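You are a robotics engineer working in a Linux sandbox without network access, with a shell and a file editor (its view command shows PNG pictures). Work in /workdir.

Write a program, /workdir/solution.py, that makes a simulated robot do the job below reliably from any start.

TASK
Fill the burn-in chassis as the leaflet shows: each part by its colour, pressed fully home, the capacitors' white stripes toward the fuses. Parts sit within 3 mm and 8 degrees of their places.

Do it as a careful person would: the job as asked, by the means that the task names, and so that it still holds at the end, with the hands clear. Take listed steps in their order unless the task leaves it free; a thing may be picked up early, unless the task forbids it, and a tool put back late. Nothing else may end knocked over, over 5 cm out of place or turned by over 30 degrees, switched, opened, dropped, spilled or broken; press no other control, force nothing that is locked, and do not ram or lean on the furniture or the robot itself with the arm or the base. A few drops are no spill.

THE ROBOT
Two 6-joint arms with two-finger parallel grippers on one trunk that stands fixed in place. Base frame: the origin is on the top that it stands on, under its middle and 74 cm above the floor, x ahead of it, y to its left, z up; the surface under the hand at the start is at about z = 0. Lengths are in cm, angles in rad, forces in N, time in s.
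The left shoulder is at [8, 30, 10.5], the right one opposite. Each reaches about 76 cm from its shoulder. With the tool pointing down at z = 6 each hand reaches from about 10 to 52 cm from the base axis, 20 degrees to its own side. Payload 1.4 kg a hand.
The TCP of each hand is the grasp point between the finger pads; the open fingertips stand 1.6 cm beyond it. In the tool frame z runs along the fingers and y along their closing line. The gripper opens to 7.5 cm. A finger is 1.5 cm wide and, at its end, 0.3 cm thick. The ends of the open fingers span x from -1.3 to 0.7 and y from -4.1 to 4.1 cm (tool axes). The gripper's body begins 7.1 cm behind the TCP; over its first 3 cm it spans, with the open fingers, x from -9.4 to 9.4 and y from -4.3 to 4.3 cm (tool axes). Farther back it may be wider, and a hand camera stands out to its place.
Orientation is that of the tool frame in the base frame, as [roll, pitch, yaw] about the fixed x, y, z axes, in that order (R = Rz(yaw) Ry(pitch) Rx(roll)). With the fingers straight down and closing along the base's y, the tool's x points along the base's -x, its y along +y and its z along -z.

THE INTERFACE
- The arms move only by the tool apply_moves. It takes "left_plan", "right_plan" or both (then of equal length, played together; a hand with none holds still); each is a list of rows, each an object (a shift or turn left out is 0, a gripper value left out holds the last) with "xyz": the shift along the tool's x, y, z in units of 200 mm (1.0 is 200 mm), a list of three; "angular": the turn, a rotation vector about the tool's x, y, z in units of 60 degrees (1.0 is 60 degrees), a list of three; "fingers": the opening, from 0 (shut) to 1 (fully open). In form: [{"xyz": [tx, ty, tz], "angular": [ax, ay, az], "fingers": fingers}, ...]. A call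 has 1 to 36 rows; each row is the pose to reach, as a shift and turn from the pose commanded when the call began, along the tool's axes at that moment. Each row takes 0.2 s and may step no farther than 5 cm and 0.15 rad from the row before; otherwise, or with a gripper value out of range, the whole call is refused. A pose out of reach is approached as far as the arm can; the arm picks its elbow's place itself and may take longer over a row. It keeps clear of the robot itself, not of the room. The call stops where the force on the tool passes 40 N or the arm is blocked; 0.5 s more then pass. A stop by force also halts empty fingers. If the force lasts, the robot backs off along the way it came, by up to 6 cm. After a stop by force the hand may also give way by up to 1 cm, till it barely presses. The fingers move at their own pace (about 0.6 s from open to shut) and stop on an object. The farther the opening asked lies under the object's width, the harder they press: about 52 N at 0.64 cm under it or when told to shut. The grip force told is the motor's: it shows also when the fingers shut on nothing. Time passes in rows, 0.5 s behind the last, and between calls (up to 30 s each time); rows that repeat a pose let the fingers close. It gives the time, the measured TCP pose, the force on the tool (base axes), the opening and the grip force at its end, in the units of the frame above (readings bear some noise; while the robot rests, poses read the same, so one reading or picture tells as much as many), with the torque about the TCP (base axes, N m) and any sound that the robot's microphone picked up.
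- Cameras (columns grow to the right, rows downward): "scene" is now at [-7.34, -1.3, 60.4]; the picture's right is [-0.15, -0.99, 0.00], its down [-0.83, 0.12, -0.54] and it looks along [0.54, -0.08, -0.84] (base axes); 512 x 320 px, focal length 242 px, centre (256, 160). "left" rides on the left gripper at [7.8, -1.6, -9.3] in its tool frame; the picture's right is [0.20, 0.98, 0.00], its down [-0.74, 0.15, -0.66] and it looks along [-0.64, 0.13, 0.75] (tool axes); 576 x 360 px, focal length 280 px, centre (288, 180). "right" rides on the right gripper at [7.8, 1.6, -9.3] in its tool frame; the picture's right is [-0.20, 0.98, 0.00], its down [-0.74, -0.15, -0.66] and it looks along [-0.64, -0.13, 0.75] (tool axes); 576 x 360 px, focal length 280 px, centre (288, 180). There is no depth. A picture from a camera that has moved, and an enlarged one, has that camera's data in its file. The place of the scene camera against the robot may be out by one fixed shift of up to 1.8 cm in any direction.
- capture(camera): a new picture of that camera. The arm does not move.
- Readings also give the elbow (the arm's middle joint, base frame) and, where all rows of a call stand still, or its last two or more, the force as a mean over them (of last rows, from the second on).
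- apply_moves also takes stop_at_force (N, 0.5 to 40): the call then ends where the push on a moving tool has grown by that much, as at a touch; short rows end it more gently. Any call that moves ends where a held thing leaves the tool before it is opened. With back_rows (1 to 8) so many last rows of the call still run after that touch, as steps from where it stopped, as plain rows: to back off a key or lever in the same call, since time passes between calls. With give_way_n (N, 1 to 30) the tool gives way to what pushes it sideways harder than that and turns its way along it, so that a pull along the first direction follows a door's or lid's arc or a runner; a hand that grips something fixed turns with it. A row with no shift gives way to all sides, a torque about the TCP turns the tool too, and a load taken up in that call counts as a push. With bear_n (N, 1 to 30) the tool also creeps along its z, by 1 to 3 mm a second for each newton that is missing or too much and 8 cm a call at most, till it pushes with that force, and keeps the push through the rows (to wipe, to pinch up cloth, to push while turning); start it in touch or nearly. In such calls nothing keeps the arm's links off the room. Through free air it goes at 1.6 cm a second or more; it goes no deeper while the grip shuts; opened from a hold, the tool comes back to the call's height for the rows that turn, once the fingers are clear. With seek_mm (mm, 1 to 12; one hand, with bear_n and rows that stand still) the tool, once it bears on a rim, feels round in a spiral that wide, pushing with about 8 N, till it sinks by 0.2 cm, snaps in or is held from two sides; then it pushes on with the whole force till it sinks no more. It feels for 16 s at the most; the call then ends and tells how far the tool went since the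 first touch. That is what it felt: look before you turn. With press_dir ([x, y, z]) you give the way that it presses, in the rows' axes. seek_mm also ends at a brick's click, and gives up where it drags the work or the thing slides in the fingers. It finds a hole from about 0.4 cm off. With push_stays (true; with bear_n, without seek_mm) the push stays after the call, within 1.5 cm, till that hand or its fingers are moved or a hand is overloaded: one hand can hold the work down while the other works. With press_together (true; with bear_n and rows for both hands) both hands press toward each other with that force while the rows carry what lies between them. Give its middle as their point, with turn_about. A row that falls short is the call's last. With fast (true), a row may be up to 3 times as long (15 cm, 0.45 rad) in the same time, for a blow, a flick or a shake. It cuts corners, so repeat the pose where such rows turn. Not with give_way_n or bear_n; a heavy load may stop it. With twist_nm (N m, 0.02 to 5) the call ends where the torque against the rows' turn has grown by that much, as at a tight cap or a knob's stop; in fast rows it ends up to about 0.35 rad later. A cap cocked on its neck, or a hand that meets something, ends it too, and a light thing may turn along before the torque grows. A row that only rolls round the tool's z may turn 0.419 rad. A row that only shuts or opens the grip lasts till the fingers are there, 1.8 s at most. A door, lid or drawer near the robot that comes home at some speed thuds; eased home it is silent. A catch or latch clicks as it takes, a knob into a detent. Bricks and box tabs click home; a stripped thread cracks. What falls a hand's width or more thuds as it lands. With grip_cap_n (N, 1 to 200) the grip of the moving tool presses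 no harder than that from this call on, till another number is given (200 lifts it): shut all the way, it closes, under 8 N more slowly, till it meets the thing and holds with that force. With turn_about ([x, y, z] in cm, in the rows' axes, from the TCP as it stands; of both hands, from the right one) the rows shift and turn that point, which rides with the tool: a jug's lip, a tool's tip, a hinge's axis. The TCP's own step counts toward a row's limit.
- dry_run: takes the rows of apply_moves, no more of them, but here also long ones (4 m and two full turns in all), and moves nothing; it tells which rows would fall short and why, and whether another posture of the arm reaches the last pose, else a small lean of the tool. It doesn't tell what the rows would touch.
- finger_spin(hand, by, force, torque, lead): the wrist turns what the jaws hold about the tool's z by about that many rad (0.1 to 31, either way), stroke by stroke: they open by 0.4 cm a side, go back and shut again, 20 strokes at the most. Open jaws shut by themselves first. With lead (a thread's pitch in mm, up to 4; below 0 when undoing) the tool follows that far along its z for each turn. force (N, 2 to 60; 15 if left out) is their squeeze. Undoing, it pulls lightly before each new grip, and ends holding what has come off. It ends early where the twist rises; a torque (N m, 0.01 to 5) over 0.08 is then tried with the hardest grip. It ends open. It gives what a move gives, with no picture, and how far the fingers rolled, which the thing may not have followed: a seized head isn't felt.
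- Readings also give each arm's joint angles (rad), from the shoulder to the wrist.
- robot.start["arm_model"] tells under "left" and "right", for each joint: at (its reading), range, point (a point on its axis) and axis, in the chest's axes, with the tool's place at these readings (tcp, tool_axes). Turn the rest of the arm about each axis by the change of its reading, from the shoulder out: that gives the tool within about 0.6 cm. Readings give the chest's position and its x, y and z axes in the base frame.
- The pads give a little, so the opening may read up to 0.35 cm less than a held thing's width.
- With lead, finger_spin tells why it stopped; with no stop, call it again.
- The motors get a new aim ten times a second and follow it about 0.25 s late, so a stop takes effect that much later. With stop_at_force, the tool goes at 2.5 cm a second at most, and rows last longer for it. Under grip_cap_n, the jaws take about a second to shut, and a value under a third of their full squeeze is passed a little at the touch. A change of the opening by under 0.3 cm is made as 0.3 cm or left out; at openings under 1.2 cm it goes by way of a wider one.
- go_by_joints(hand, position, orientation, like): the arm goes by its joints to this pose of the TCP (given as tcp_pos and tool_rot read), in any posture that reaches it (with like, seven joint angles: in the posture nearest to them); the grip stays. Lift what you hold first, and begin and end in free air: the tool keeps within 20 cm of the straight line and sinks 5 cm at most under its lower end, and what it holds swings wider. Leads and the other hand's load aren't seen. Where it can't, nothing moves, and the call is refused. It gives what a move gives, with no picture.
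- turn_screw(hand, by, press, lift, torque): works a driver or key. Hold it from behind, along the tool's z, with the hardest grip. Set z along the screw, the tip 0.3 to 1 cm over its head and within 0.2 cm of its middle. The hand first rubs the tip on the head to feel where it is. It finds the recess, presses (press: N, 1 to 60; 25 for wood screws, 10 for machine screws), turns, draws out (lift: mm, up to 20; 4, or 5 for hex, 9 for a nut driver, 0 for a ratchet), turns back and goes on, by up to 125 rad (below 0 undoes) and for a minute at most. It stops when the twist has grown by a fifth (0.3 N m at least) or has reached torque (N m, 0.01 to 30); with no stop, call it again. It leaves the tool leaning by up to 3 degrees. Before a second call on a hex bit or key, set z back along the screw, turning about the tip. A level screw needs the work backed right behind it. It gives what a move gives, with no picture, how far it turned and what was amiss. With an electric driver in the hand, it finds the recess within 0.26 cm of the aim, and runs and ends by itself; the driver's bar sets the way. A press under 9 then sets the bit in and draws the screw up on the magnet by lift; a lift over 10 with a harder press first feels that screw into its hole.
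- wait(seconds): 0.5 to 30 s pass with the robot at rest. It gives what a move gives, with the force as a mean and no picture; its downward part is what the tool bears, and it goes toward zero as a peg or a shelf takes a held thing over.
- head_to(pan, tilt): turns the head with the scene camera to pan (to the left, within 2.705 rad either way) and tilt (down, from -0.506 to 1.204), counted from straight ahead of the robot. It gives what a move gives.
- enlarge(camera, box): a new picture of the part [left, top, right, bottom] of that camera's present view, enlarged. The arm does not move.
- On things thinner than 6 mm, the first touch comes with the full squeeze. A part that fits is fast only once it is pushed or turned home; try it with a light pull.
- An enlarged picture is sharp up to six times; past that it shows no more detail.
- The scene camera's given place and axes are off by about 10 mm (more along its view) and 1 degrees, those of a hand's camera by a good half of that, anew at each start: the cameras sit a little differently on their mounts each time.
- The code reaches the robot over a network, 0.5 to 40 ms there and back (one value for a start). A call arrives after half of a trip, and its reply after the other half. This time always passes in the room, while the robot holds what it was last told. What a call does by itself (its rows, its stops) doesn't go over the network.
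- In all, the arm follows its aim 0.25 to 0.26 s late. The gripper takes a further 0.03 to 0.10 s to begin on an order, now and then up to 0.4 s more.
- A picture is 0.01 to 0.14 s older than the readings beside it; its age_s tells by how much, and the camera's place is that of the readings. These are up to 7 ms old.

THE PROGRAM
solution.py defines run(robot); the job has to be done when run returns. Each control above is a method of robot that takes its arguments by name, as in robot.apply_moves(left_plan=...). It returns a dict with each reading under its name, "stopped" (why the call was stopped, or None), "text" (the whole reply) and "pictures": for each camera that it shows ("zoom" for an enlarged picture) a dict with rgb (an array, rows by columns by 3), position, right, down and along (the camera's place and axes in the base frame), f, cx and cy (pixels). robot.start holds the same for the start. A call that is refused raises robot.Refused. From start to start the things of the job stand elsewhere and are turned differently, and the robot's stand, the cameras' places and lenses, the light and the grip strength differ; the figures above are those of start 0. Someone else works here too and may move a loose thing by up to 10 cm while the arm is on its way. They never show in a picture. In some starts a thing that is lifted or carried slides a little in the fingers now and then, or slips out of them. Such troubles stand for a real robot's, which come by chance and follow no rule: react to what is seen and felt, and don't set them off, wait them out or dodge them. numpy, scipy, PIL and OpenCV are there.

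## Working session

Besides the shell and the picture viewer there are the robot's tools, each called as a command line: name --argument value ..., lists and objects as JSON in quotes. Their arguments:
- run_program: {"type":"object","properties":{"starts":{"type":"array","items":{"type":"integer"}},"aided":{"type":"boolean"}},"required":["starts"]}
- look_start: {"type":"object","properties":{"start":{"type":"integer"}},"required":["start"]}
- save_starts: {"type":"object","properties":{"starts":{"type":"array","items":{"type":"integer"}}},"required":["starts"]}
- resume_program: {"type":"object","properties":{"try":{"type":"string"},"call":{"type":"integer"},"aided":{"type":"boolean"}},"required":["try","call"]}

Start 0 reads:
time_s: 0.0
left_tcp_pos: [39.86, 29.49, 11.38]
left_tool_rot: [-3.131, -0.01, -3.134]
left_wrist_force: [0.5, 0.1, -0.5]
left_ft_torque: [0.01, -0.04, 0.02]
left_width: 7.5
left_grasp_force: 0.1
left_joint angles: [0.007, 0.442, 0.0, 1.33, 1.379, 1.56, 0.016]
left_elbow: [19.3, 29.9, 34.41]
right_tcp_pos: [39.81, -29.49, 12.2]
right_tool_rot: [3.133, -0.021, 3.138]
right_wrist_force: [0.5, 0.5, -0.3]
right_ft_torque: [0.0, -0.02, -0.02]
right_width: 7.5
right_grasp_force: 0.1
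right_joint angles: [0.009, 0.452, 0.0, 1.283, 1.426, 1.562, 0.012]
right_elbow: [19.48, -29.9, 34.2]
chest position: [-0.02, 0.01, 10.49]
chest axes: [[1.0, 0.0, 0.0], [0.0, 1.0, 0.0], [0.0, 0.0, 1.0]]
head pan, tilt: [-0.148, 0.998]
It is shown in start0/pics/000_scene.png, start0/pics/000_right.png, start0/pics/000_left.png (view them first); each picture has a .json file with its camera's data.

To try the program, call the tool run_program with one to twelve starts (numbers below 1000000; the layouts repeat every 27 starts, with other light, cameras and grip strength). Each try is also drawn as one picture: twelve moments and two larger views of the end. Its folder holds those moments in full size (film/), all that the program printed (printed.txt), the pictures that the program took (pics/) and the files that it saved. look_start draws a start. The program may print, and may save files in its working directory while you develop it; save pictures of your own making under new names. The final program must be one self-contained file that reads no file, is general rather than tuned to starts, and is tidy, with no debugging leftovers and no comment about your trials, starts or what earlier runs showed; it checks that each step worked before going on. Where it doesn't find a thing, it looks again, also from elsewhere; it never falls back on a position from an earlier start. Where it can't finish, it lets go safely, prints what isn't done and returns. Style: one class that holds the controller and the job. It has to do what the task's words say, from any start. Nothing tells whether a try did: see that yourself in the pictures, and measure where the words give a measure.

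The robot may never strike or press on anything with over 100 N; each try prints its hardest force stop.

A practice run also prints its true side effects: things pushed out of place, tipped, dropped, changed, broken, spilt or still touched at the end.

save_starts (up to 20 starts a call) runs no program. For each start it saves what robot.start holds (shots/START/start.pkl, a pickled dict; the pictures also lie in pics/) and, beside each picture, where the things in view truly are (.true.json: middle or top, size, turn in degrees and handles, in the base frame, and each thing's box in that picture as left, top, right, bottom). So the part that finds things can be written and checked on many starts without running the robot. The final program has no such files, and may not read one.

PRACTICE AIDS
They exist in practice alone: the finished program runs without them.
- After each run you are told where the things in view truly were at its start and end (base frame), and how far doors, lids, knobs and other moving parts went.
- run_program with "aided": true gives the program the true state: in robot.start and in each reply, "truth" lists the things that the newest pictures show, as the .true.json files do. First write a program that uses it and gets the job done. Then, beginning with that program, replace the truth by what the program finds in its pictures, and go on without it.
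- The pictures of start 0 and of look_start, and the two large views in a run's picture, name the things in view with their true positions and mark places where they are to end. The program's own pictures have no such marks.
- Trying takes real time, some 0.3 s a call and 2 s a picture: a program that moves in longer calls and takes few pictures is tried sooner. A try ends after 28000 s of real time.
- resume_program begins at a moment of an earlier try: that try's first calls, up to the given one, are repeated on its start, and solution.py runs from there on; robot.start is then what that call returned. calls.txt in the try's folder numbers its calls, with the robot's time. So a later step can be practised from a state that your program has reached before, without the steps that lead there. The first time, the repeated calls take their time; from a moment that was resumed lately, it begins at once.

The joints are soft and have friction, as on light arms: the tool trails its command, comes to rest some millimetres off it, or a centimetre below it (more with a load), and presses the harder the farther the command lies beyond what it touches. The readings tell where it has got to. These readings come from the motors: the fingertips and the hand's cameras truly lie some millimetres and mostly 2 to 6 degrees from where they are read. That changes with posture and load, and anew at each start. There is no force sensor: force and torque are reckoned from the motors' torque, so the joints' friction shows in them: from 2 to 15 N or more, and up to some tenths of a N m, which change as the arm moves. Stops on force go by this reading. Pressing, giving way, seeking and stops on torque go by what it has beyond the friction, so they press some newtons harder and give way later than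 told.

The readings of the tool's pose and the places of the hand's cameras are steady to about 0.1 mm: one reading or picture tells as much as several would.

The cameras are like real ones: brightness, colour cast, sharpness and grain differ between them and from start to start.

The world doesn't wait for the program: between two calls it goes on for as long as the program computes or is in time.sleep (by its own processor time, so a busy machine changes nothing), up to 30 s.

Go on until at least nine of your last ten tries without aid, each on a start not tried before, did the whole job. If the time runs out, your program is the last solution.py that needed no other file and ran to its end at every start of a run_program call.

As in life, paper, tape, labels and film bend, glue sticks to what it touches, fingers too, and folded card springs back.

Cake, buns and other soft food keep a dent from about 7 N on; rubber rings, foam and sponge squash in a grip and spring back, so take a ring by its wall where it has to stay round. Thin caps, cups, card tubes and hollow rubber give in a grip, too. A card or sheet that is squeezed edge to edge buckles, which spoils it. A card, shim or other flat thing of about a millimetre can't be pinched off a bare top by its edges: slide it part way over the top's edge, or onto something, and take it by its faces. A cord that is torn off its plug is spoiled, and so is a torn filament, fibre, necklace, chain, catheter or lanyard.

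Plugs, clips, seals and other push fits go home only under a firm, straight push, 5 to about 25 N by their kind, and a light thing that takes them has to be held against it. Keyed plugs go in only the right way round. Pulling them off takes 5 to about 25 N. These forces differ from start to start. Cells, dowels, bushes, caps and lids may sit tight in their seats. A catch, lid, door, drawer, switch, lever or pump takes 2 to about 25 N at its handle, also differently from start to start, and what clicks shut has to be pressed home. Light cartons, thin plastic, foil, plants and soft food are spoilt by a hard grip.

```bash
cd /workdir; ls -laR . | head -50; cat start0/pics/*.json; nproc; free -g; python3 -c "import cv2, scipy, numpy; print(cv2.__version__, scipy.__version__, numpy.__version__)"
```

```text
.:
total 16
drwxr-xr-x  4 agent agent 4096 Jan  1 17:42 .
drwxr-xr-x 22 root  root  4096 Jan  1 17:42 ..
drwxr-xr-x  2 agent agent 4096 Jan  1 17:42 pics
drwxr-xr-x  3 agent agent 4096 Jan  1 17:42 start0

./pics:
total 8
drwxr-xr-x 2 agent agent 4096 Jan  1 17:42 .
drwxr-xr-x 4 agent agent 4096 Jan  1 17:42 ..

./start0:
total 12
drwxr-xr-x 3 agent agent 4096 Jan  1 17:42 .
drwxr-xr-x 4 agent agent 4096 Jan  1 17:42 ..
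drwxr-xr-x 2 agent agent 4096 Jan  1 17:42 pics

./start0/pics:
total 908
drwxr-xr-x 2 agent agent   4096 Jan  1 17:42 .
drwxr-xr-x 3 agent agent   4096 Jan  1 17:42 ..
-rw-r--r-- 1 agent agent    192 Jan  1  1970 000_left.json
-rw-r--r-- 1 agent agent 307622 Jan  1  1970 000_left.png
-rw-r--r-- 1 agent agent    195 Jan  1  1970 000_right.json
-rw-r--r-- 1 agent agent 302031 Jan  1  1970 000_right.png
-rw-r--r-- 1 agent agent    189 Jan  1  1970 000_scene.json
-rw-r--r-- 1 agent agent 291571 Jan  1  1970 000_scene.png
{"position": [32.24, 27.9, 20.84], "right": [-0.2107, 0.9776, -0.0085], "down": [0.7437, 0.166, 0.6475], "along": [0.6344, 0.13, -0.7619], "f": 280.0, "cx": 288.0, "cy": 180.0, "age_s": 0.097}{"position": [32.28, -27.93, 21.7], "right": [0.206, 0.9786, 0.0041], "down": [0.7515, -0.1609, 0.6398], "along": [0.6267, -0.1287, -0.7686], "f": 280.0, "cx": 288.0, "cy": 180.0, "age_s": 0.093}{"position": [-7.34, -1.3, 60.4], "right": [-0.1483, -0.9889, 0.0], "down": [-0.8317, 0.1247, -0.541], "along": [0.535, -0.0802, -0.841], "f": 242.1, "cx": 256.0, "cy": 160.0, "age_s": 0.1}2
               total        used        free      shared  buff/cache   available
Mem:               3           0           3           0           0           3
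Swap:              0           0           0
4.12.0 1.16.1 2.3.5
```

View /workdir/start0/pics/000_scene.png

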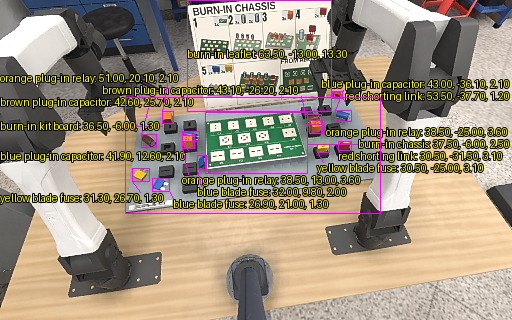

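View /workdir/start0/pics/000_right.png

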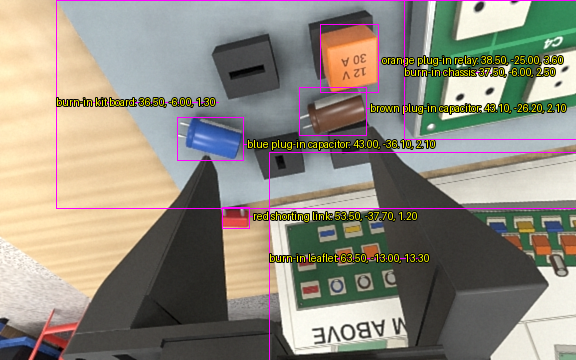

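View /workdir/start0/pics/000_left.png

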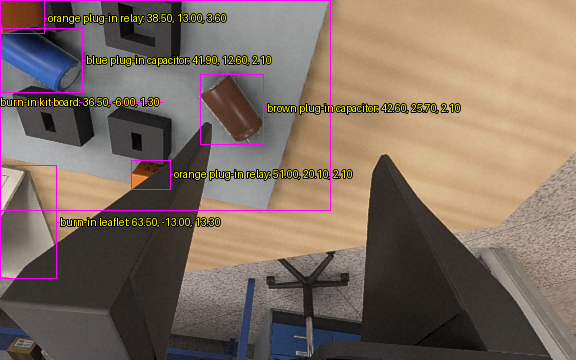

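save_starts --starts '[0,1,2,3,4,5,6,7,8,9,10,11,12,13,14,15,16,17,18,19]'

```text
shots/0: start.pkl, pics/000_scene.true.json, pics/000_right.true.json, pics/000_left.true.json
shots/1: start.pkl, pics/000_scene.true.json, pics/000_right.true.json, pics/000_left.true.json
shots/2: start.pkl, pics/000_scene.true.json, pics/000_right.true.json, pics/000_left.true.json
shots/3: start.pkl, pics/000_scene.true.json, pics/000_right.true.json, pics/000_left.true.json
shots/4: start.pkl, pics/000_scene.true.json, pics/000_right.true.json, pics/000_left.true.json
shots/5: start.pkl, pics/000_scene.true.json, pics/000_right.true.json, pics/000_left.true.json
shots/6: start.pkl, pics/000_scene.true.json, pics/000_right.true.json, pics/000_left.true.json
shots/7: start.pkl, pics/000_scene.true.json, pics/000_right.true.json, pics/000_left.true.json
shots/8: start.pkl, pics/000_scene.true.json, pics/000_right.true.json, pics/000_left.true.json
shots/9: start.pkl, pics/000_scene.true.json, pics/000_right.true.json, pics/000_left.true.json
shots/10: start.pkl, pics/000_scene.true.json, pics/000_right.true.json, pics/000_left.true.json
shots/11: start.pkl, pics/000_scene.true.json, pics/000_right.true.json, pics/000_left.true.json
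shots/12: start.pkl, pics/000_scene.true.json, pics/000_right.true.json, pics/000_left.true.json
shots/13: start.pkl, pics/000_scene.true.json, pics/000_right.true.json, pics/000_left.true.json
shots/14: start.pkl, pics/000_scene.true.json, pics/000_right.true.json, pics/000_left.true.json
shots/15: start.pkl, pics/000_scene.true.json, pics/000_right.true.json, pics/000_left.true.json
shots/16: start.pkl, pics/000_scene.true.json, pics/000_right.true.json, pics/000_left.true.json
shots/17: start.pkl, pics/000_scene.true.json, pics/000_right.true.json, pics/000_left.true.json
shots/18: start.pkl, pics/000_scene.true.json, pics/000_right.true.json, pics/000_left.true.json
shots/19: start.pkl, pics/000_scene.true.json, pics/000_right.true.json, pics/000_left.true.json
```

save_starts --starts '[20,21,22,23,24,25,26,27,28,29]'

```text
shots/20: start.pkl, pics/000_scene.true.json, pics/000_right.true.json, pics/000_left.true.json
shots/21: start.pkl, pics/000_scene.true.json, pics/000_right.true.json, pics/000_left.true.json
shots/22: start.pkl, pics/000_scene.true.json, pics/000_right.true.json, pics/000_left.true.json
shots/23: start.pkl, pics/000_scene.true.json, pics/000_right.true.json, pics/000_left.true.json
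shots/24: start.pkl, pics/000_scene.true.json, pics/000_right.true.json, pics/000_left.true.json
shots/25: start.pkl, pics/000_scene.true.json, pics/000_right.true.json, pics/000_left.true.json
shots/26: start.pkl, pics/000_scene.true.json, pics/000_right.true.json, pics/000_left.true.json
shots/27: start.pkl, pics/000_scene.true.json, pics/000_right.true.json, pics/000_left.true.json
shots/28: start.pkl, pics/000_scene.true.json, pics/000_right.true.json, pics/000_left.true.json
shots/29: start.pkl, pics/000_scene.true.json, pics/000_right.true.json, pics/000_left.true.json
```

```bash
cd /workdir; ls -R shots/0; cat shots/0/pics/000_scene.true.json; python3 -c "
import pickle
s=pickle.load(open('shots/0/start.pkl','rb'))
for k,v in s.items():
    if k!='pictures': print(k, v)
print({k:{a:(b if a!='rgb' else b.shape) for a,b in v.items()} for k,v in s['pictures'].items()})
"; pip list 2>/dev/null
```

```text
shots/0:
pics
start.pkl

shots/0/pics:
000_left.json
000_left.png
000_left.true.json
000_right.json
000_right.png
000_right.true.json
000_scene.json
000_scene.png
000_scene.true.json
{"time_s": 0.0, "things": [{"name": "blue plug-in capacitor", "centre": [41.9, 12.6, 2.1], "size": [2.5, 2.5, 4.8], "yaw": 155.0, "tilt": 90, "foot_top_z": [0.3, 3.8], "box": [182, 131, 199, 141]}, {"name": "brown plug-in capacitor", "centre": [42.6, 25.7, 2.1], "size": [2.5, 2.5, 4.8], "yaw": 135.0, "tilt": 90, "foot_top_z": [0.6, 3.5], "box": [141, 134, 156, 147]}, {"name": "brown plug-in capacitor", "centre": [43.1, -26.2, 2.1], "size": [2.5, 2.5, 4.8], "yaw": 7.0, "tilt": 90, "foot_top_z": [0.7, 3.4], "box": [305, 114, 321, 124]}, {"name": "blue plug-in capacitor", "centre": [43.0, -36.1, 2.1], "size": [2.5, 2.5, 4.8], "yaw": 147.0, "tilt": 90, "foot_top_z": [0.4, 3.7], "box": [335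, 110, 351, 121]}, {"name": "orange plug-in relay", "centre": [38.5, 13.0, 3.6], "size": [2.8, 2.6, 4.1], "yaw": -90.0, "tilt": 0, "foot_top_z": [1.5, 5.6], "box": [182, 135, 194, 148]}, {"name": "orange plug-in relay", "centre": [51.0, 20.1, 2.1], "size": [2.8, 2.6, 4.1], "yaw": -89.0, "tilt": 90, "foot_top_z": [0.8, 3.4], "box": [162, 111, 173, 123]}, {"name": "orange plug-in relay", "centre": [38.5, -25.0, 3.6], "size": [2.8, 2.6, 4.1], "yaw": -90.0, "tilt": 0, "foot_top_z": [1.5, 5.6], "box": [309, 120, 322, 133]}, {"name": "red shorting link", "centre": [53.5, -37.7, 1.2], "size": [3.1, 1.2, 4.2], "yaw": 73.0, "tilt": 109, "foot_top_z": [0.0, 2.5], "box": [332, 91, 342, 98]}, {"name": "red shorting link", "centre": [30.5, -31.5, 3.1], "size": [3.1, 1.2, 4.2], "yaw": -90.0, "tilt": 0, "foot_top_z": [1.0, 5.2], "box": [338, 141, 351, 150]}, {"name": "yellow blade fuse", "centre": [30.5, -25.0, 3.1], "size": [3.1, 1.1, 3.4], "yaw": -90.0, "tilt": 0, "foot_top_z": [1.4, 4.8], "box": [317, 144, 329, 152]}, {"name": "blue blade fuse", "centre": [32.0, 9.8, 2.0], "size": [3.1, 1.1, 3.4], "yaw": -179.0, "tilt": 47, "foot_top_z": [0.4, 3.5], "box": [197, 155, 206, 169]}, {"name": "yellow blade fuse", "centre": [31.3, 26.7, 1.3], "size": [3.1, 1.1, 3.4], "yaw": -123.0, "tilt": 87, "foot_top_z": [0.6, 1.9], "box": [132, 168, 149, 181]}, {"name": "blue blade fuse", "centre": [26.9, 21.0, 1.3], "size": [3.1, 1.1, 3.4], "yaw": 152.0, "tilt": 87, "foot_top_z": [0.6, 1.9], "box": [152, 178, 169, 191]}, {"name": "burn-in chassis", "centre": [37.5, -6.0, 2.5], "size": [28.4, 17.4, 3.4], "yaw": -90.0, "tilt": 0, "foot_top_z": [0.8, 4.2], "box": [205, 112, 307, 173]}, {"name": "burn-in kit board", "centre": [36.5, -6.0, 1.3], "size": [72.0, 32.0, 2.6], "yaw": -90.0, "tilt": 0, "foot_top_z":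 [0.0, 2.6], "box": [125, 97, 380, 213]}, {"name": "burn-in leaflet", "centre": [63.5, -13.0, 13.3], "size": [42.0, 19.3, 26.5], "yaw": -90.0, "tilt": 0, "foot_top_z": [0.0, 26.5], "box": [187, 0, 331, 111]}]}stopped None
text time_s: 0.0
left_tcp_pos: [39.86, 29.49, 11.38]
left_tool_rot: [-3.131, -0.01, -3.134]
left_wrist_force: [0.5, 0.1, -0.5]
left_ft_torque: [0.01, -0.04, 0.02]
left_width: 7.5
left_grasp_force: 0.1
left_joint angles: [0.007, 0.442, 0.0, 1.33, 1.379, 1.56, 0.016]
left_elbow: [19.3, 29.9, 34.41]
right_tcp_pos: [39.81, -29.49, 12.2]
right_tool_rot: [3.133, -0.021, 3.138]
right_wrist_force: [0.5, 0.5, -0.3]
right_ft_torque: [0.0, -0.02, -0.02]
right_width: 7.5
right_grasp_force: 0.1
right_joint angles: [0.009, 0.452, 0.0, 1.283, 1.426, 1.562, 0.012]
right_elbow: [19.48, -29.9, 34.2]
chest position: [-0.02, 0.01, 10.49]
chest axes: [[1.0, 0.0, 0.0], [0.0, 1.0, 0.0], [0.0, 0.0, 1.0]]
head pan, tilt: [-0.148, 0.998]
time_s 0.0
left_tcp_pos [39.86, 29.49, 11.38]
left_tool_rot [-3.131, -0.01, -3.134]
left_wrist_force [0.5, 0.1, -0.5]
left_ft_torque [0.01, -0.04, 0.02]
left_width 7.5
left_grasp_force 0.1
left_joint angles [0.007, 0.442, 0.0, 1.33, 1.379, 1.56, 0.016]
left_elbow [19.3, 29.9, 34.41]
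right_tcp_pos [39.81, -29.49, 12.2]
right_tool_rot [3.133, -0.021, 3.138]
right_wrist_force [0.5, 0.5, -0.3]
right_ft_torque [0.0, -0.02, -0.02]
right_width 7.5
right_grasp_force 0.1
right_joint angles [0.009, 0.452, 0.0, 1.283, 1.426, 1.562, 0.012]
right_elbow [19.48, -29.9, 34.2]
chest position [-0.02, 0.01, 10.49]
chest axes [[1.0, 0.0, 0.0], [0.0, 1.0, 0.0], [0.0, 0.0, 1.0]]
head pan, tilt [-0.148, 0.998]
arm_model {'left': {'at': [0.00785, 0.44174, 0.0, 1.32994, 1.37951, 1.5605, 0.01553], 'range': [[-2.58309, 3.01942], [-1.53589, 2.05949], [0.0, 0.0], [0.03491, 3.05433], [-1.53589, 1.53589], [0.03491, 3.10669], [-2.05949, 2.05949]], 'point': [[6.0, 30.0, -4.09], [8.0, 29.98, 0.0], [8.0, 29.98, 0.0], [19.28, 29.89, 23.87], [44.49, 29.7, 24.86], [48.37, 29.67, 17.42], [44.38, 29.66, 13.93]], 'axis': [[0.0, 0.0, -1.0], [0.0078, 1.0, 0.0], [0.0, 0.0, 0.0], [0.0078, 1.0, 0.0], [0.0078, 1.0, 0.0], [0.9999, -0.0078, -0.0095], [0.0096, 0.0103, 0.9999]], 'slides': [False, False, False, False, False, False, False], 'tcp': [39.86, 29.5, 0.88], 'tool_axes': [[-0.9999, -0.0077, 0.0097], [-0.0078, 0.9999, -0.0102], [-0.0096, -0.0103, -0.9999]]}, 'right': {'at': [0.00942, 0.45274, 0.0, 1.28352, 1.42558, 1.56155, 0.01239], 'range': [[-2.58309, 3.01942], [-1.53589, 2.05949], [0.0, 0.0], [0.03491, 3.05433], [-1.53589, 1.53589], [0.03491, 3.10669], [-2.05949, 2.05949]], 'point': [[6.0, -30.0, -4.09], [8.0, -29.98, 0.0], [8.0, -29.98, 0.0], [19.55, -29.87, 23.74], [44.7, -29.63, 25.62], [48.5, -29.6, 18.15], [44.48, -29.6, 14.7]], 'axis': [[0.0, 0.0, 1.0], [-0.0095, 1.0, 0.0], [0.0, 0.0, 0.0], [-0.0095, 1.0, 0.0], [-0.0095, 1.0, 0.0], [-0.9998, -0.0095, 0.0204], [-0.0204, 0.009, -0.9998]], 'slides': [False, False, False, False, False, False, False], 'tcp': [39.81, -29.47, 1.69], 'tool_axes':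 [[-0.9998, 0.0029, 0.0205], [0.0031, 1.0, 0.009], [-0.0204, 0.009, -0.9998]]}}
{'scene': {'position': array([-7.34, -1.3 , 60.4 ]), 'right': array([-0.1483, -0.9889,  0.    ]), 'down': array([-0.8317,  0.1247, -0.541 ]), 'along': array([ 0.535 , -0.0802, -0.841 ]), 'f': 242.1, 'cx': 256.0, 'cy': 160.0, 'age_s': 0.1, 'rgb': (320, 512, 3)}, 'right': {'position': array([ 32.28, -27.93,  21.7 ]), 'right': array([0.206 , 0.9786, 0.0041]), 'down': array([ 0.7515, -0.1609,  0.6398]), 'along': array([ 0.6267, -0.1287, -0.7686]), 'f': 280.0, 'cx': 288.0, 'cy': 180.0, 'age_s': 0.093, 'rgb': (360, 576, 3)}, 'left': {'position': array([32.24, 27.9 , 20.84]), 'right': array([-0.2107,  0.9776, -0.0085]), 'down': array([0.7437, 0.166 , 0.6475]), 'along': array([ 0.6344,  0.13  , -0.7619]), 'f': 280.0, 'cx': 288.0, 'cy': 180.0, 'age_s': 0.097, 'rgb': (360, 576, 3)}}
```

```bash
cd /workdir; cat > /tmp/m.py <<'E'
import pickle, json, numpy as np, cv2
ims=[]
for i in range(12):
    s=pickle.load(open(f'shots/{i}/start.pkl','rb'))
    ims.append(s['pictures']['scene']['rgb'])
g=np.vstack([np.hstack(ims[r*3:r*3+3]) for r in range(4)])
cv2.imwrite('/tmp/a.png',g[...,::-1])
for i in range(30):
    t=json.load(open(f'shots/{i}/pics/000_scene.true.json'))['things']
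    s=pickle.load(open(f'shots/{i}/start.pkl','rb'))
    print(i,len(t),[(x['name'][8:],x['centre'],x['yaw']) for x in t if 'burn' in x['name']], s['left_tcp_pos'], s['right_tcp_pos'], s['pictures']['scene']['position'], s['head pan, tilt'])
E
python3 /tmp/m.py
```

```text
0 16 [('chassis', [37.5, -6.0, 2.5], -90.0), ('kit board', [36.5, -6.0, 1.3], -90.0), ('leaflet', [63.5, -13.0, 13.3], -90.0)] [39.86, 29.49, 11.38] [39.81, -29.49, 12.2] [-7.34 -1.3  60.4 ] [-0.148, 0.998]
1 16 [('chassis', [37.5, -16.0, 2.5], -90.0), ('kit board', [36.5, -16.0, 1.3], -90.0), ('leaflet', [63.5, -23.0, 13.3], -90.0)] [39.77, 29.45, 11.38] [39.8, -29.44, 12.19] [-6.89 -1.01 60.81] [-0.112, 0.953]
2 16 [('chassis', [37.5, -6.0, 2.5], -90.0), ('kit board', [36.5, -6.0, 1.3], -90.0), ('leaflet', [63.5, -13.0, 13.3], -90.0)] [39.81, 29.39, 12.44] [39.84, -29.61, 12.62] [-7.68 -1.02 60.04] [-0.122, 1.042]
3 16 [('chassis', [37.5, -11.0, 2.5], -90.0), ('kit board', [36.5, -11.0, 1.3], -90.0), ('leaflet', [63.5, -18.0, 13.3], -90.0)] [39.74, 29.45, 11.94] [39.82, -29.53, 12.19] [-5.86 -0.58 62.01] [-0.058, 0.829]
4 16 [('chassis', [37.5, -6.0, 2.5], -90.0), ('kit board', [36.5, -6.0, 1.3], -90.0), ('leaflet', [63.5, -13.0, 13.3], -90.0)] [39.74, 29.43, 11.44] [39.8, -29.48, 12.19] [-7.48 -2.02 60.39] [-0.234, 1.0]
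5 16 [('chassis', [37.5, -16.0, 2.5], -90.0), ('kit board', [36.5, -16.0, 1.3], -90.0), ('leaflet', [63.5, -23.0, 13.3], -90.0)] [39.74, 29.52, 11.34] [39.8, -29.45, 12.15] [-8.37 -3.78 60.17] [-0.461, 1.026]
6 16 [('chassis', [37.5, -16.0, 2.5], -90.0), ('kit board', [36.5, -16.0, 1.3], -90.0), ('leaflet', [63.7, -26.2, 13.3], -90.0)] [39.79, 29.45, 11.51] [39.78, -29.44, 12.22] [-8.34 -4.82 60.69] [-0.562, 0.967]
7 16 [('chassis', [37.5, -11.0, 2.5], -90.0), ('kit board', [36.5, -11.0, 1.3], -90.0), ('leaflet', [64.0, -19.2, 13.3], -89.0)] [39.84, 29.37, 11.44] [39.79, -29.5, 12.18] [-6.82 -1.26 60.92] [-0.136, 0.942]
8 16 [('chassis', [37.5, -16.0, 2.5], -90.0), ('kit board', [36.5, -16.0, 1.3], -90.0), ('leaflet', [63.5, -23.0, 13.3], -90.0)] [39.77, 29.37, 11.44] [39.82, -29.51, 12.21] [-7.29 -1.09 60.42] [-0.124, 0.997]
9 16 [('chassis', [37.5, -16.0, 2.5], -90.0), ('kit board', [36.5, -16.0, 1.3], -90.0), ('leaflet', [63.9, -23.5, 13.3], -90.0)] [39.75, 29.41, 11.5] [39.79, -29.46, 12.19] [-7.63 -2.09 60.26] [-0.246, 1.014]
10 16 [('chassis', [37.5, -11.0, 2.5], -90.0), ('kit board', [36.5, -11.0, 1.3], -90.0), ('leaflet', [64.0, -19.4, 13.3], -90.0)] [39.71, 29.43, 11.48] [39.8, -29.46, 12.23] [-7.22 -2.49 60.77] [-0.278, 0.958]
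11 15 [('chassis', [37.5, -16.0, 2.5], -90.0), ('kit board', [36.5, -16.0, 1.3], -90.0), ('leaflet', [63.5, -23.0, 13.3], -90.0)] [39.84, 29.38, 10.54] [39.81, -29.44, 12.25] [-7.54 -3.74 60.89] [-0.415, 0.944]
12 16 [('chassis', [37.5, -16.0, 2.5], -90.0), ('kit board', [36.5, -16.0, 1.3], -90.0), ('leaflet', [63.5, -23.0, 13.3], -90.0)] [39.75, 29.43, 11.46] [39.76, -29.51, 12.24] [-6.74 -1.15 60.99] [-0.124, 0.934]
13 16 [('chassis', [37.5, -6.0, 2.5], -90.0), ('kit board', [36.5, -6.0, 1.3], -90.0), ('leaflet', [63.5, -13.0, 13.3], -90.0)] [39.76, 29.43, 11.26] [39.88, -29.47, 12.2] [-6.79 -1.41 60.97] [-0.152, 0.935]
14 16 [('chassis', [37.5, -16.0, 2.5], -90.0), ('kit board', [36.5, -16.0, 1.3], -90.0), ('leaflet', [63.8, -26.1, 13.3], -89.0)] [39.81, 29.42, 12.0] [39.73, -29.5, 12.63] [-8.55 -3.19 59.8 ] [-0.405, 1.07]
15 16 [('chassis', [37.5, -16.0, 2.5], -90.0), ('kit board', [36.5, -16.0, 1.3], -90.0), ('leaflet', [63.5, -23.0, 13.3], -90.0)] [39.69, 29.43, 11.4] [39.88, -29.43, 12.16] [-7.09 -0.4  60.56] [-0.044, 0.981]
16 13 [] [39.7, 29.51, 11.47] [18.68, -62.94, 11.75] [-8.07 -3.73 60.4 ] [-0.44, 0.998]
17 16 [('chassis', [37.5, -16.0, 2.5], -90.0), ('kit board', [36.5, -16.0, 1.3], -90.0), ('leaflet', [63.5, -23.0, 13.3], -90.0)] [39.72, 29.47, 11.64] [39.8, -29.49, 12.21] [-6.71 -1.82 61.15] [-0.194, 0.918]
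18 16 [('chassis', [37.5, -11.0, 2.5], -90.0), ('kit board', [36.5, -11.0, 1.3], -90.0), ('leaflet', [63.5, -18.0, 13.3], -90.0)] [39.72, 29.41, 10.65] [39.72, -29.46, 13.14] [-7.41 -1.46 60.36] [-0.168, 1.004]
19 16 [('chassis', [37.5, -16.0, 2.5], -90.0), ('kit board', [36.5, -16.0, 1.3], -90.0), ('leaflet', [63.5, -23.0, 13.3], -90.0)] [39.72, 29.39, 11.43] [39.85, -29.51, 12.19] [-6.16 -1.96 61.85] [-0.197, 0.845]
20 16 [('chassis', [37.5, -6.0, 2.5], -90.0), ('kit board', [36.5, -6.0, 1.3], -90.0), ('leaflet', [63.5, -13.0, 13.3], -90.0)] [39.76, 29.48, 10.64] [39.73, -29.5, 12.96] [-7.41 -2.05 60.47] [-0.234, 0.991]
21 16 [('chassis', [37.5, -11.0, 2.5], -90.0), ('kit board', [36.5, -11.0, 1.3], -90.0), ('leaflet', [63.5, -18.0, 13.3], -90.0)] [39.52, 29.47, 11.81] [39.81, -29.46, 12.21] [-7.86 -2.44 60.15] [-0.291, 1.028]
22 16 [('chassis', [37.5, -16.0, 2.5], -90.0), ('kit board', [36.5, -16.0, 1.3], -90.0), ('leaflet', [63.5, -23.0, 13.3], -90.0)] [39.77, 29.44, 11.44] [39.84, -29.46, 12.19] [-7.5  -1.27 60.24] [-0.147, 1.018]
23 14 [('chassis', [32.5, -21.0, 2.5], -90.0), ('kit board', [31.5, -21.0, 1.3], -90.0), ('leaflet', [59.0, -32.4, 13.3], -90.0)] [39.73, 29.47, 11.5] [39.84, -29.48, 12.23] [-7.89 -4.38 60.87] [-0.496, 0.948]
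24 13 [] [39.82, 29.49, 11.48] [19.15, -62.76, 11.75] [-7.57 -2.07 60.33] [-0.241, 1.009]
25 16 [('leaflet', [58.9, -20.2, 13.3], -91.0), ('chassis', [32.5, -11.0, 2.5], -90.0), ('kit board', [31.5, -11.0, 1.3], -90.0)] [39.67, 29.39, 11.41] [39.79, -29.47, 12.19] [-8.23 -1.19 59.61] [-0.152, 1.094]
26 16 [('chassis', [37.5, -11.0, 2.5], -90.0), ('kit board', [36.5, -11.0, 1.3], -90.0), ('leaflet', [63.5, -18.0, 13.3], -90.0)] [39.71, 29.47, 11.48] [39.8, -29.49, 12.2] [-5.7   0.56 62.23] [0.056, 0.806]
27 16 [('chassis', [37.5, -6.0, 2.5], -90.0), ('kit board', [36.5, -6.0, 1.3], -90.0), ('leaflet', [63.5, -13.0, 13.3], -90.0)] [39.83, 29.49, 11.39] [39.78, -29.46, 12.2] [-7.33 -1.15 60.38] [-0.133, 1.002]
28 16 [('chassis', [37.5, -16.0, 2.5], -90.0), ('kit board', [36.5, -16.0, 1.3], -90.0), ('leaflet', [63.5, -23.0, 13.3], -90.0)] [39.81, 29.48, 11.39] [39.81, -29.47, 12.19] [-6.97 -2.37 61.01] [-0.257, 0.932]
29 16 [('chassis', [37.5, -6.0, 2.5], -90.0), ('kit board', [36.5, -6.0, 1.3], -90.0), ('leaflet', [63.5, -13.0, 13.3], -90.0)] [39.86, 29.39, 12.45] [39.82, -29.61, 12.65] [-6.63 -0.4  61.04] [-0.042, 0.929]
```

View /tmp/a.png

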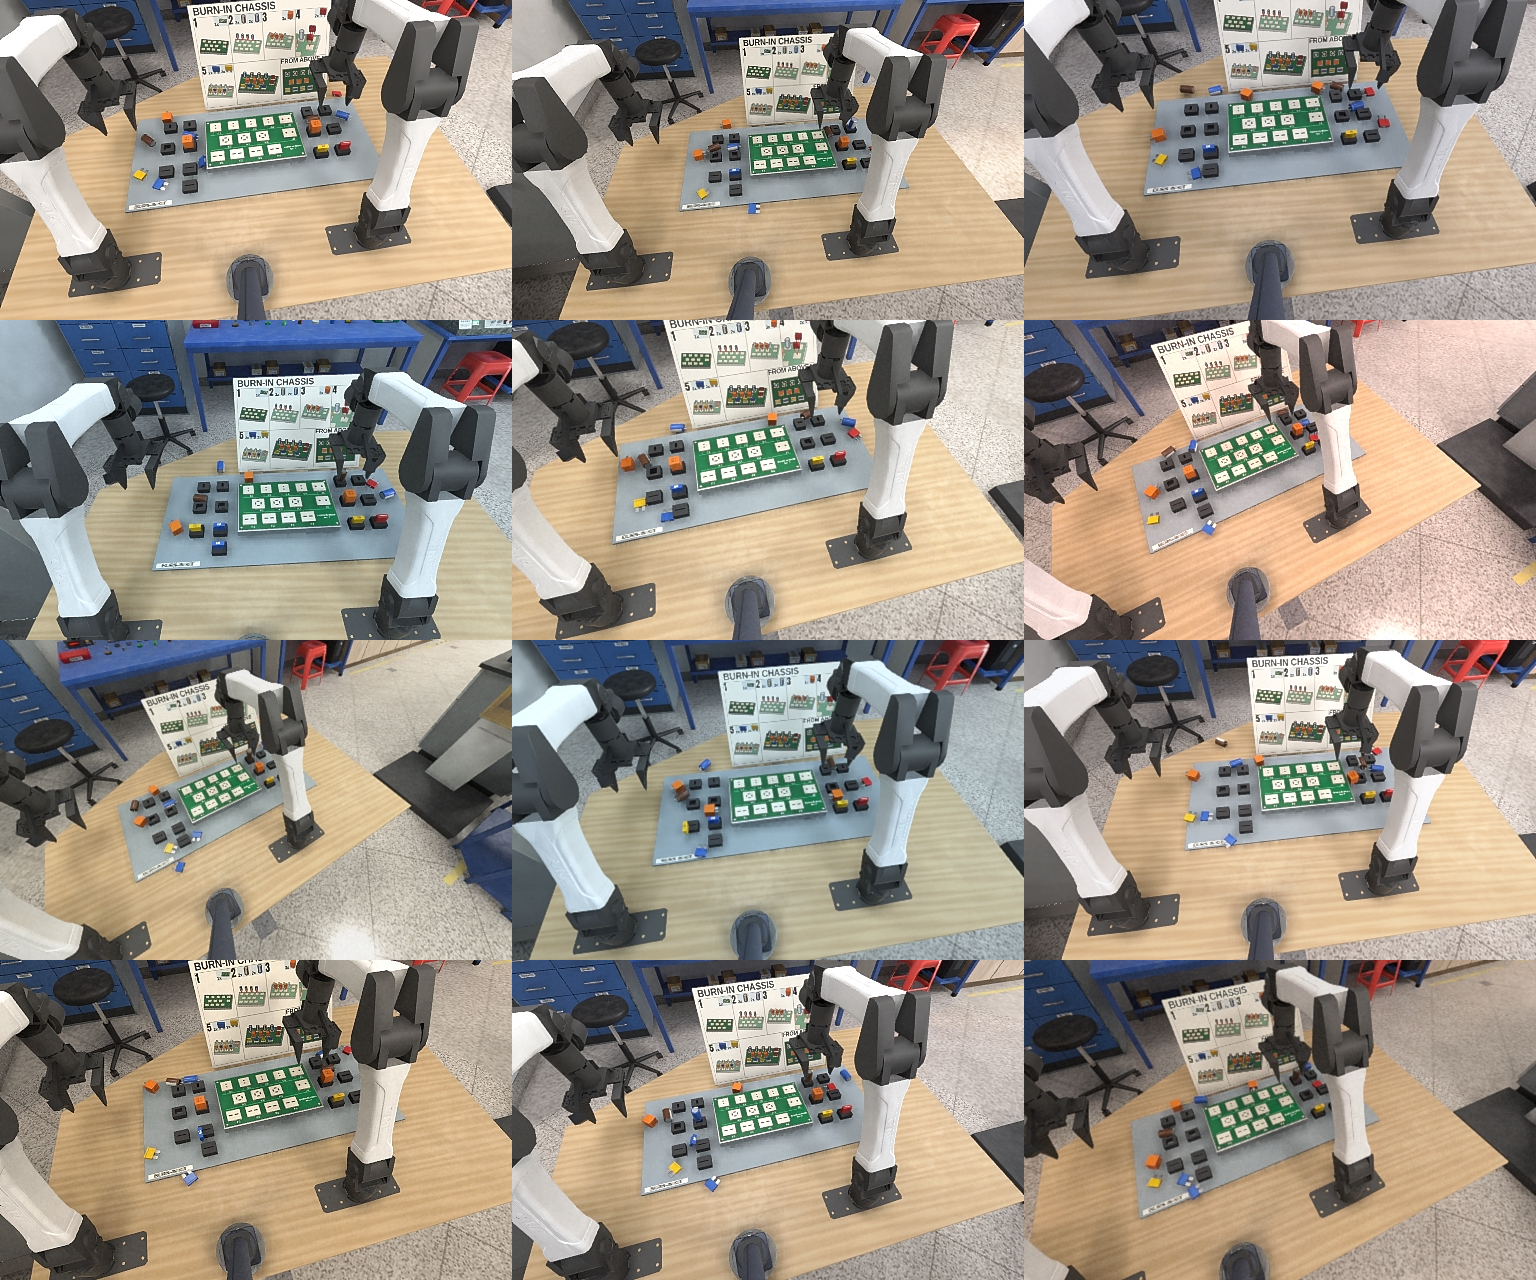

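```bash
cd /workdir; cat > /tmp/m.py <<'E'
import pickle, json, numpy as np, cv2
ims=[]
for i in range(12,27):
    s=pickle.load(open(f'shots/{i}/start.pkl','rb'))
    ims.append(s['pictures']['scene']['rgb'])
g=np.vstack([np.hstack(ims[r*3:r*3+3]) for r in range(5)])
cv2.imwrite('/tmp/a.png',g[...,::-1])
for i in range(30):
    T={}
    for c in ['scene','left','right']:
        for x in json.load(open(f'shots/{i}/pics/000_{c}.true.json'))['things']:
            T[(x['name'],tuple(x['centre']))]=x
    t=list(T.values())
    ch=[x for x in t if 'chassis' in x['name']]
    c=np.array(ch[0]['centre']) if ch else np.zeros(3)
    print(i,len(t),c[:2],' | '.join(f"{x['name'].split()[0][:3]}{x['name'].split()[-1][:3]} {x['centre'][0]-c[0]:.0f},{x['centre'][1]-c[1]:.0f},{x['centre'][2]} t{x['tilt']}" for x in t if 'burn' not in x['name']))
E
python3 /tmp/m.py
```

```text
0 16 [37.5 -6. ] blucap 4,19,2.1 t90 | brocap 5,32,2.1 t90 | brocap 6,-20,2.1 t90 | blucap 6,-30,2.1 t90 | orarel 1,19,3.6 t0 | orarel 14,26,2.1 t90 | orarel 1,-19,3.6 t0 | redlin 16,-32,1.2 t109 | redlin -7,-26,3.1 t0 | yelfus -7,-19,3.1 t0 | blufus -6,16,2.0 t47 | yelfus -6,33,1.3 t87 | blufus -11,27,1.3 t87
1 16 [ 37.5 -16. ] blucap 5,19,2.1 t90 | brocap 5,26,2.1 t90 | brocap 9,-16,2.0 t90 | blucap 9,-25,4.2 t0 | orarel 17,22,1.3 t90 | orarel 2,31,2.1 t90 | orarel 1,-19,3.6 t0 | redlin 15,-37,1.1 t83 | redlin -2,-30,1.4 t90 | yelfus -7,-19,3.1 t0 | blufus -7,19,3.1 t0 | yelfus -12,29,1.3 t87 | blufus -19,14,0.8 t86
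2 16 [37.5 -6. ] blucap 17,18,1.3 t90 | brocap 18,27,1.2 t90 | brocap 13,-20,2.0 t90 | blucap 4,-24,2.0 t90 | orarel 13,9,2.1 t90 | orarel 0,34,2.1 t90 | orarel 13,-14,2.1 t90 | redlin 10,-29,1.4 t90 | redlin -2,-31,1.4 t90 | yelfus -7,-19,3.1 t0 | blufus -7,19,3.1 t0 | yelfus -7,33,1.3 t87 | blufus -13,24,1.3 t87
3 16 [ 37.5 -11. ] blucap 19,20,1.3 t90 | brocap 4,26,2.0 t90 | brocap 9,-19,4.2 t0 | blucap 3,-32,2.1 t90 | orarel 13,10,2.1 t90 | orarel -5,32,2.1 t90 | orarel 1,-19,3.6 t0 | redlin 8,-30,1.4 t90 | redlin -7,-26,3.1 t0 | yelfus -7,-19,3.1 t0 | blufus -7,19,3.1 t0 | yelfus -7,26,3.1 t0 | blufus -12,19,3.1 t0
4 16 [37.5 -6. ] blucap 17,18,1.3 t90 | brocap 6,28,2.1 t90 | brocap 12,-22,2.2 t94 | blucap 6,-34,2.1 t90 | orarel 1,19,3.6 t0 | orarel 6,33,2.1 t90 | orarel 13,-11,2.1 t90 | redlin 1,-34,1.4 t90 | redlin -7,-26,3.1 t0 | yelfus -7,-19,3.1 t0 | blufus -7,19,3.1 t0 | yelfus -8,29,1.3 t87 | blufus -13,22,1.3 t87
5 16 [ 37.5 -16. ] blucap 13,15,2.1 t90 | brocap 14,23,2.1 t90 | brocap 12,-19,2.0 t90 | blucap 4,-24,2.0 t90 | orarel 1,19,3.6 t0 | orarel 1,31,2.1 t90 | orarel 1,-19,3.6 t0 | redlin 9,-33,1.4 t90 | redlin -3,-24,1.4 t90 | yelfus -7,-19,3.1 t0 | blufus -7,19,3.1 t0 | yelfus -8,33,1.3 t87 | blufus -18,20,1.1 t97
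6 16 [ 37.5 -16. ] blucap 4,18,2.1 t90 | brocap 10,30,2.1 t90 | brocap 9,-19,4.2 t0 | blucap 13,-29,2.1 t90 | orarel 14,22,2.1 t90 | orarel 2,29,2.1 t90 | orarel 1,-19,3.6 t0 | redlin 5,-31,1.4 t90 | redlin -0,-34,1.4 t90 | yelfus -7,-19,3.1 t0 | blufus -13,15,1.3 t87 | yelfus -13,24,1.3 t87 | blufus -19,24,0.5 t87
7 16 [ 37.5 -11. ] blucap 18,22,1.2 t90 | brocap 4,29,2.1 t90 | brocap 12,-22,2.0 t90 | blucap 8,-41,1.3 t90 | orarel -2,20,2.1 t90 | orarel 8,31,2.1 t90 | orarel -2,-19,2.1 t90 | redlin 2,-30,1.4 t90 | redlin -7,-26,3.1 t0 | yelfus -7,-19,3.1 t0 | blufus -7,19,3.1 t0 | yelfus -8,27,3.2 t0 | blufus -15,23,1.3 t87
8 16 [ 37.5 -16. ] blucap 12,22,2.1 t90 | brocap 23,26,1.3 t90 | brocap 7,-22,2.0 t90 | blucap 4,-26,2.0 t90 | orarel 13,14,2.1 t90 | orarel 8,35,2.1 t90 | orarel 0,-16,3.3 t12 | redlin 13,-29,1.4 t90 | redlin -7,-26,3.1 t0 | yelfus -7,-19,3.1 t0 | blufus -7,30,1.3 t87 | yelfus -7,35,1.3 t87 | blufus -16,24,1.3 t87
9 16 [ 37.5 -16. ] blucap 12,20,2.0 t90 | brocap 12,26,2.0 t90 | brocap 5,-22,2.1 t90 | blucap 12,-23,2.0 t90 | orarel 1,19,3.6 t0 | orarel 13,33,2.1 t90 | orarel 1,-19,3.6 t0 | redlin 12,-31,1.4 t90 | redlin 0,-33,1.4 t90 | yelfus -7,-19,3.1 t0 | blufus -9,20,3.2 t0 | yelfus -10,34,1.3 t87 | blufus -18,25,0.8 t97
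10 16 [ 37.5 -11. ] blucap 2,19,4.3 t0 | brocap 7,29,2.1 t90 | brocap 9,-19,4.2 t0 | blucap 9,-33,2.1 t90 | orarel 12,5,2.1 t90 | orarel 6,34,2.1 t90 | orarel 1,-19,3.6 t0 | redlin 5,-26,1.4 t90 | redlin -7,-26,3.1 t0 | yelfus -7,-19,3.1 t0 | blufus -5,22,2.2 t39 | yelfus -12,27,1.3 t87 | blufus -18,18,0.8 t97
11 15 [ 37.5 -16. ] blucap 14,14,2.1 t90 | brocap 5,26,2.1 t90 | brocap 9,-19,4.2 t0 | blucap 13,-25,2.1 t90 | orarel 14,21,2.1 t90 | orarel -3,30,2.1 t90 | orarel 12,-4,2.1 t90 | redlin 5,-25,1.4 t90 | yelfus -7,-19,3.1 t0 | blufus -12,24,1.3 t87 | yelfus -9,31,1.3 t87 | blufus -16,22,1.3 t87
12 16 [ 37.5 -16. ] blucap 4,18,2.1 t90 | brocap 8,29,2.1 t90 | brocap 13,-13,2.1 t90 | blucap 11,-28,2.1 t90 | orarel 19,18,1.3 t90 | orarel 1,34,2.1 t90 | orarel 1,-19,3.6 t0 | redlin -4,-19,1.4 t90 | redlin -1,-34,1.4 t90 | yelfus -7,-19,3.1 t0 | blufus -13,14,1.3 t87 | yelfus -14,25,1.3 t87 | blufus -19,20,0.7 t69
13 16 [37.5 -6. ] blucap 18,19,1.3 t90 | brocap 13,34,2.1 t90 | brocap 12,-9,2.1 t90 | blucap 4,-21,2.0 t90 | orarel 13,13,2.1 t90 | orarel 6,33,2.1 t90 | orarel 1,-19,3.6 t0 | redlin 2,-31,1.4 t90 | redlin -7,-26,3.1 t0 | yelfus -7,-19,3.1 t0 | blufus -7,19,3.1 t0 | yelfus -10,25,1.3 t87 | blufus -16,16,1.3 t87
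14 16 [ 37.5 -16. ] blucap 4,18,2.0 t90 | brocap 5,25,2.7 t62 | brocap 14,-15,2.1 t90 | blucap 4,-27,2.1 t90 | orarel 12,12,2.1 t90 | orarel 16,32,1.8 t100 | orarel 1,-19,3.6 t0 | redlin 12,-34,1.4 t90 | redlin -7,-26,3.1 t0 | yelfus -7,-19,3.1 t0 | blufus -7,19,3.1 t0 | yelfus -7,29,1.3 t87 | blufus -25,17,0.5 t87
15 16 [ 37.5 -16. ] blucap 18,21,1.3 t90 | brocap 7,31,2.1 t90 | brocap 5,-18,2.1 t90 | blucap 5,-26,2.1 t90 | orarel 12,22,2.6 t103 | orarel 17,30,1.8 t99 | orarel 13,-12,2.1 t90 | redlin 3,-35,1.4 t90 | redlin -7,-26,3.1 t0 | yelfus -7,-19,3.1 t0 | blufus -7,19,3.1 t0 | yelfus -9,32,1.3 t87 | blufus -15,23,1.3 t87
16 13 [0. 0.] blucap 46,-5,2.0 t91 | brocap 46,4,2.0 t90 | brocap 42,-40,4.2 t0 | blucap 39,-56,2.1 t90 | orarel 30,0,2.6 t104 | orarel 37,14,2.1 t90 | orarel 45,-24,2.1 t90 | redlin 38,-46,1.4 t90 | redlin 26,-46,3.1 t0 | yelfus 26,-40,3.1 t0 | blufus 26,-5,3.1 t1 | yelfus 26,4,3.1 t0 | blufus 17,-1,1.3 t87
17 16 [ 37.5 -16. ] blucap 8,22,3.1 t89 | brocap 2,32,2.1 t90 | brocap 12,-19,2.0 t90 | blucap 5,-26,2.1 t90 | orarel 1,19,3.6 t0 | orarel 8,35,2.1 t90 | orarel 13,-3,2.1 t90 | redlin 10,-34,1.4 t90 | redlin -7,-26,3.1 t0 | yelfus -7,-19,3.1 t0 | blufus -13,23,1.3 t87 | yelfus -7,26,3.1 t0 | blufus -16,20,1.3 t87
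18 16 [ 37.5 -11. ] blucap 9,19,4.2 t0 | brocap 13,24,2.0 t90 | brocap 9,-19,4.2 t0 | blucap 4,-34,2.1 t90 | orarel 13,15,2.1 t90 | orarel -1,33,2.1 t90 | orarel 4,-22,2.1 t90 | redlin 8,-30,1.4 t90 | redlin 0,-27,3.1 t3 | yelfus -7,-19,3.1 t0 | blufus -14,15,1.3 t87 | yelfus -11,24,1.3 t87 | blufus -19,25,0.5 t87
19 16 [ 37.5 -16. ] blucap 14,21,2.0 t90 | brocap 1,25,4.2 t0 | brocap 13,-18,2.4 t99 | blucap 6,-33,2.1 t90 | orarel 12,12,2.1 t90 | orarel 0,33,2.1 t90 | orarel 4,-18,2.1 t90 | redlin -2,-17,1.4 t90 | redlin -7,-26,3.1 t0 | yelfus -7,-19,3.1 t0 | blufus -11,22,1.3 t87 | yelfus -15,27,1.3 t87 | blufus -18,14,0.8 t74
20 16 [37.5 -6. ] blucap 12,10,2.1 t90 | brocap 6,22,2.4 t100 | brocap 9,-19,4.2 t0 | blucap 11,-31,2.1 t90 | orarel 13,3,2.1 t90 | orarel 13,22,2.1 t90 | orarel 13,-9,2.1 t90 | redlin 5,-30,1.4 t90 | redlin -2,-30,1.4 t90 | yelfus -7,-19,3.1 t0 | blufus -7,19,3.1 t0 | yelfus -7,26,3.1 t0 | blufus -16,14,1.3 t87
21 16 [ 37.5 -11. ] blucap 5,21,2.1 t90 | brocap 8,29,2.2 t93 | brocap 12,-10,2.1 t90 | blucap 5,-25,2.1 t90 | orarel 1,19,3.6 t0 | orarel -2,31,2.1 t90 | orarel 13,-18,2.1 t90 | redlin 13,-23,1.4 t90 | redlin -1,-32,1.4 t90 | yelfus -7,-19,3.1 t0 | blufus -6,21,3.1 t2 | yelfus -7,30,1.3 t87 | blufus -22,12,0.5 t87
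22 16 [ 37.5 -16. ] blucap 9,19,4.2 t0 | brocap 3,31,2.1 t90 | brocap 5,-20,2.0 t90 | blucap 12,-23,2.1 t90 | orarel 5,22,2.1 t90 | orarel -2,35,2.1 t90 | orarel -2,-22,2.1 t90 | redlin 9,-31,1.4 t90 | redlin -7,-26,3.1 t0 | yelfus -7,-19,3.1 t0 | blufus -11,24,1.3 t87 | yelfus -12,33,1.3 t87 | blufus -18,15,1.0 t96
23 14 [ 32.5 -21. ] blucap 4,19,2.0 t90 | brocap 4,24,2.1 t90 | brocap 12,-15,2.1 t90 | blucap 12,-25,2.0 t90 | orarel 12,12,2.1 t90 | orarel 4,32,2.1 t90 | orarel 1,-19,3.6 t0 | redlin 13,-30,1.4 t90 | blufus -6,21,2.4 t18 | yelfus -16,28,1.3 t87 | blufus -21,19,0.5 t87
24 13 [0. 0.] blucap 46,3,4.2 t0 | brocap 41,14,2.1 t90 | brocap 53,-33,1.9 t90 | blucap 50,-42,2.0 t90 | orarel 56,6,1.3 t90 | orarel 51,8,2.1 t90 | orarel 43,-34,2.1 t90 | redlin 38,-46,1.4 t90 | redlin 30,-42,3.1 t0 | yelfus 30,-35,3.1 t0 | blufus 30,6,2.0 t47 | yelfus 31,14,1.3 t87 | blufus 12,6,0.5 t87
25 16 [ 32.5 -11. ] blucap 13,8,2.1 t90 | brocap 8,22,3.8 t19 | brocap 12,-17,2.0 t90 | blucap 5,-26,2.2 t95 | orarel 1,19,3.6 t0 | orarel 1,33,2.1 t90 | orarel -2,-21,2.5 t104 | redlin 13,-26,1.4 t90 | redlin -1,-35,1.4 t90 | yelfus -7,-19,3.1 t0 | blufus -7,19,3.1 t0 | yelfus -7,26,3.1 t0 | blufus -17,20,1.2 t104
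26 16 [ 37.5 -11. ] blucap 14,19,2.0 t91 | brocap 6,24,2.1 t90 | brocap 13,-14,2.1 t90 | blucap 11,-28,2.0 t90 | orarel 12,-4,2.1 t90 | orarel 8,29,2.1 t90 | orarel 1,-19,3.6 t0 | redlin 14,-33,1.4 t90 | redlin -1,-30,1.4 t90 | yelfus -7,-19,3.1 t0 | blufus -7,19,3.1 t0 | yelfus -11,30,1.3 t87 | blufus -14,16,1.3 t87
27 16 [37.5 -6. ] blucap 4,19,2.1 t90 | brocap 5,32,2.1 t90 | brocap 6,-20,2.1 t90 | blucap 6,-30,2.1 t90 | orarel 1,19,3.6 t0 | orarel 14,26,2.1 t90 | orarel 1,-19,3.6 t0 | redlin 16,-32,1.2 t109 | redlin -7,-26,3.1 t0 | yelfus -7,-19,3.1 t0 | blufus -6,16,2.0 t47 | yelfus -6,33,1.3 t87 | blufus -11,27,1.3 t87
28 16 [ 37.5 -16. ] blucap 5,19,2.1 t90 | brocap 5,26,2.1 t90 | brocap 9,-16,2.0 t90 | blucap 9,-25,4.2 t0 | orarel 17,22,1.3 t90 | orarel 2,31,2.1 t90 | orarel 1,-19,3.6 t0 | redlin 15,-37,1.1 t83 | redlin -2,-30,1.4 t90 | yelfus -7,-19,3.1 t0 | blufus -7,19,3.1 t0 | yelfus -12,29,1.3 t87 | blufus -19,14,0.8 t86
29 16 [37.5 -6. ] blucap 17,18,1.3 t90 | brocap 18,27,1.2 t90 | brocap 13,-20,2.0 t90 | blucap 4,-24,2.0 t90 | orarel 13,9,2.1 t90 | orarel 0,34,2.1 t90 | orarel 13,-14,2.1 t90 | redlin 10,-29,1.4 t90 | redlin -2,-31,1.4 t90 | yelfus -7,-19,3.1 t0 | blufus -7,19,3.1 t0 | yelfus -7,33,1.3 t87 | blufus -13,24,1.3 t87
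```

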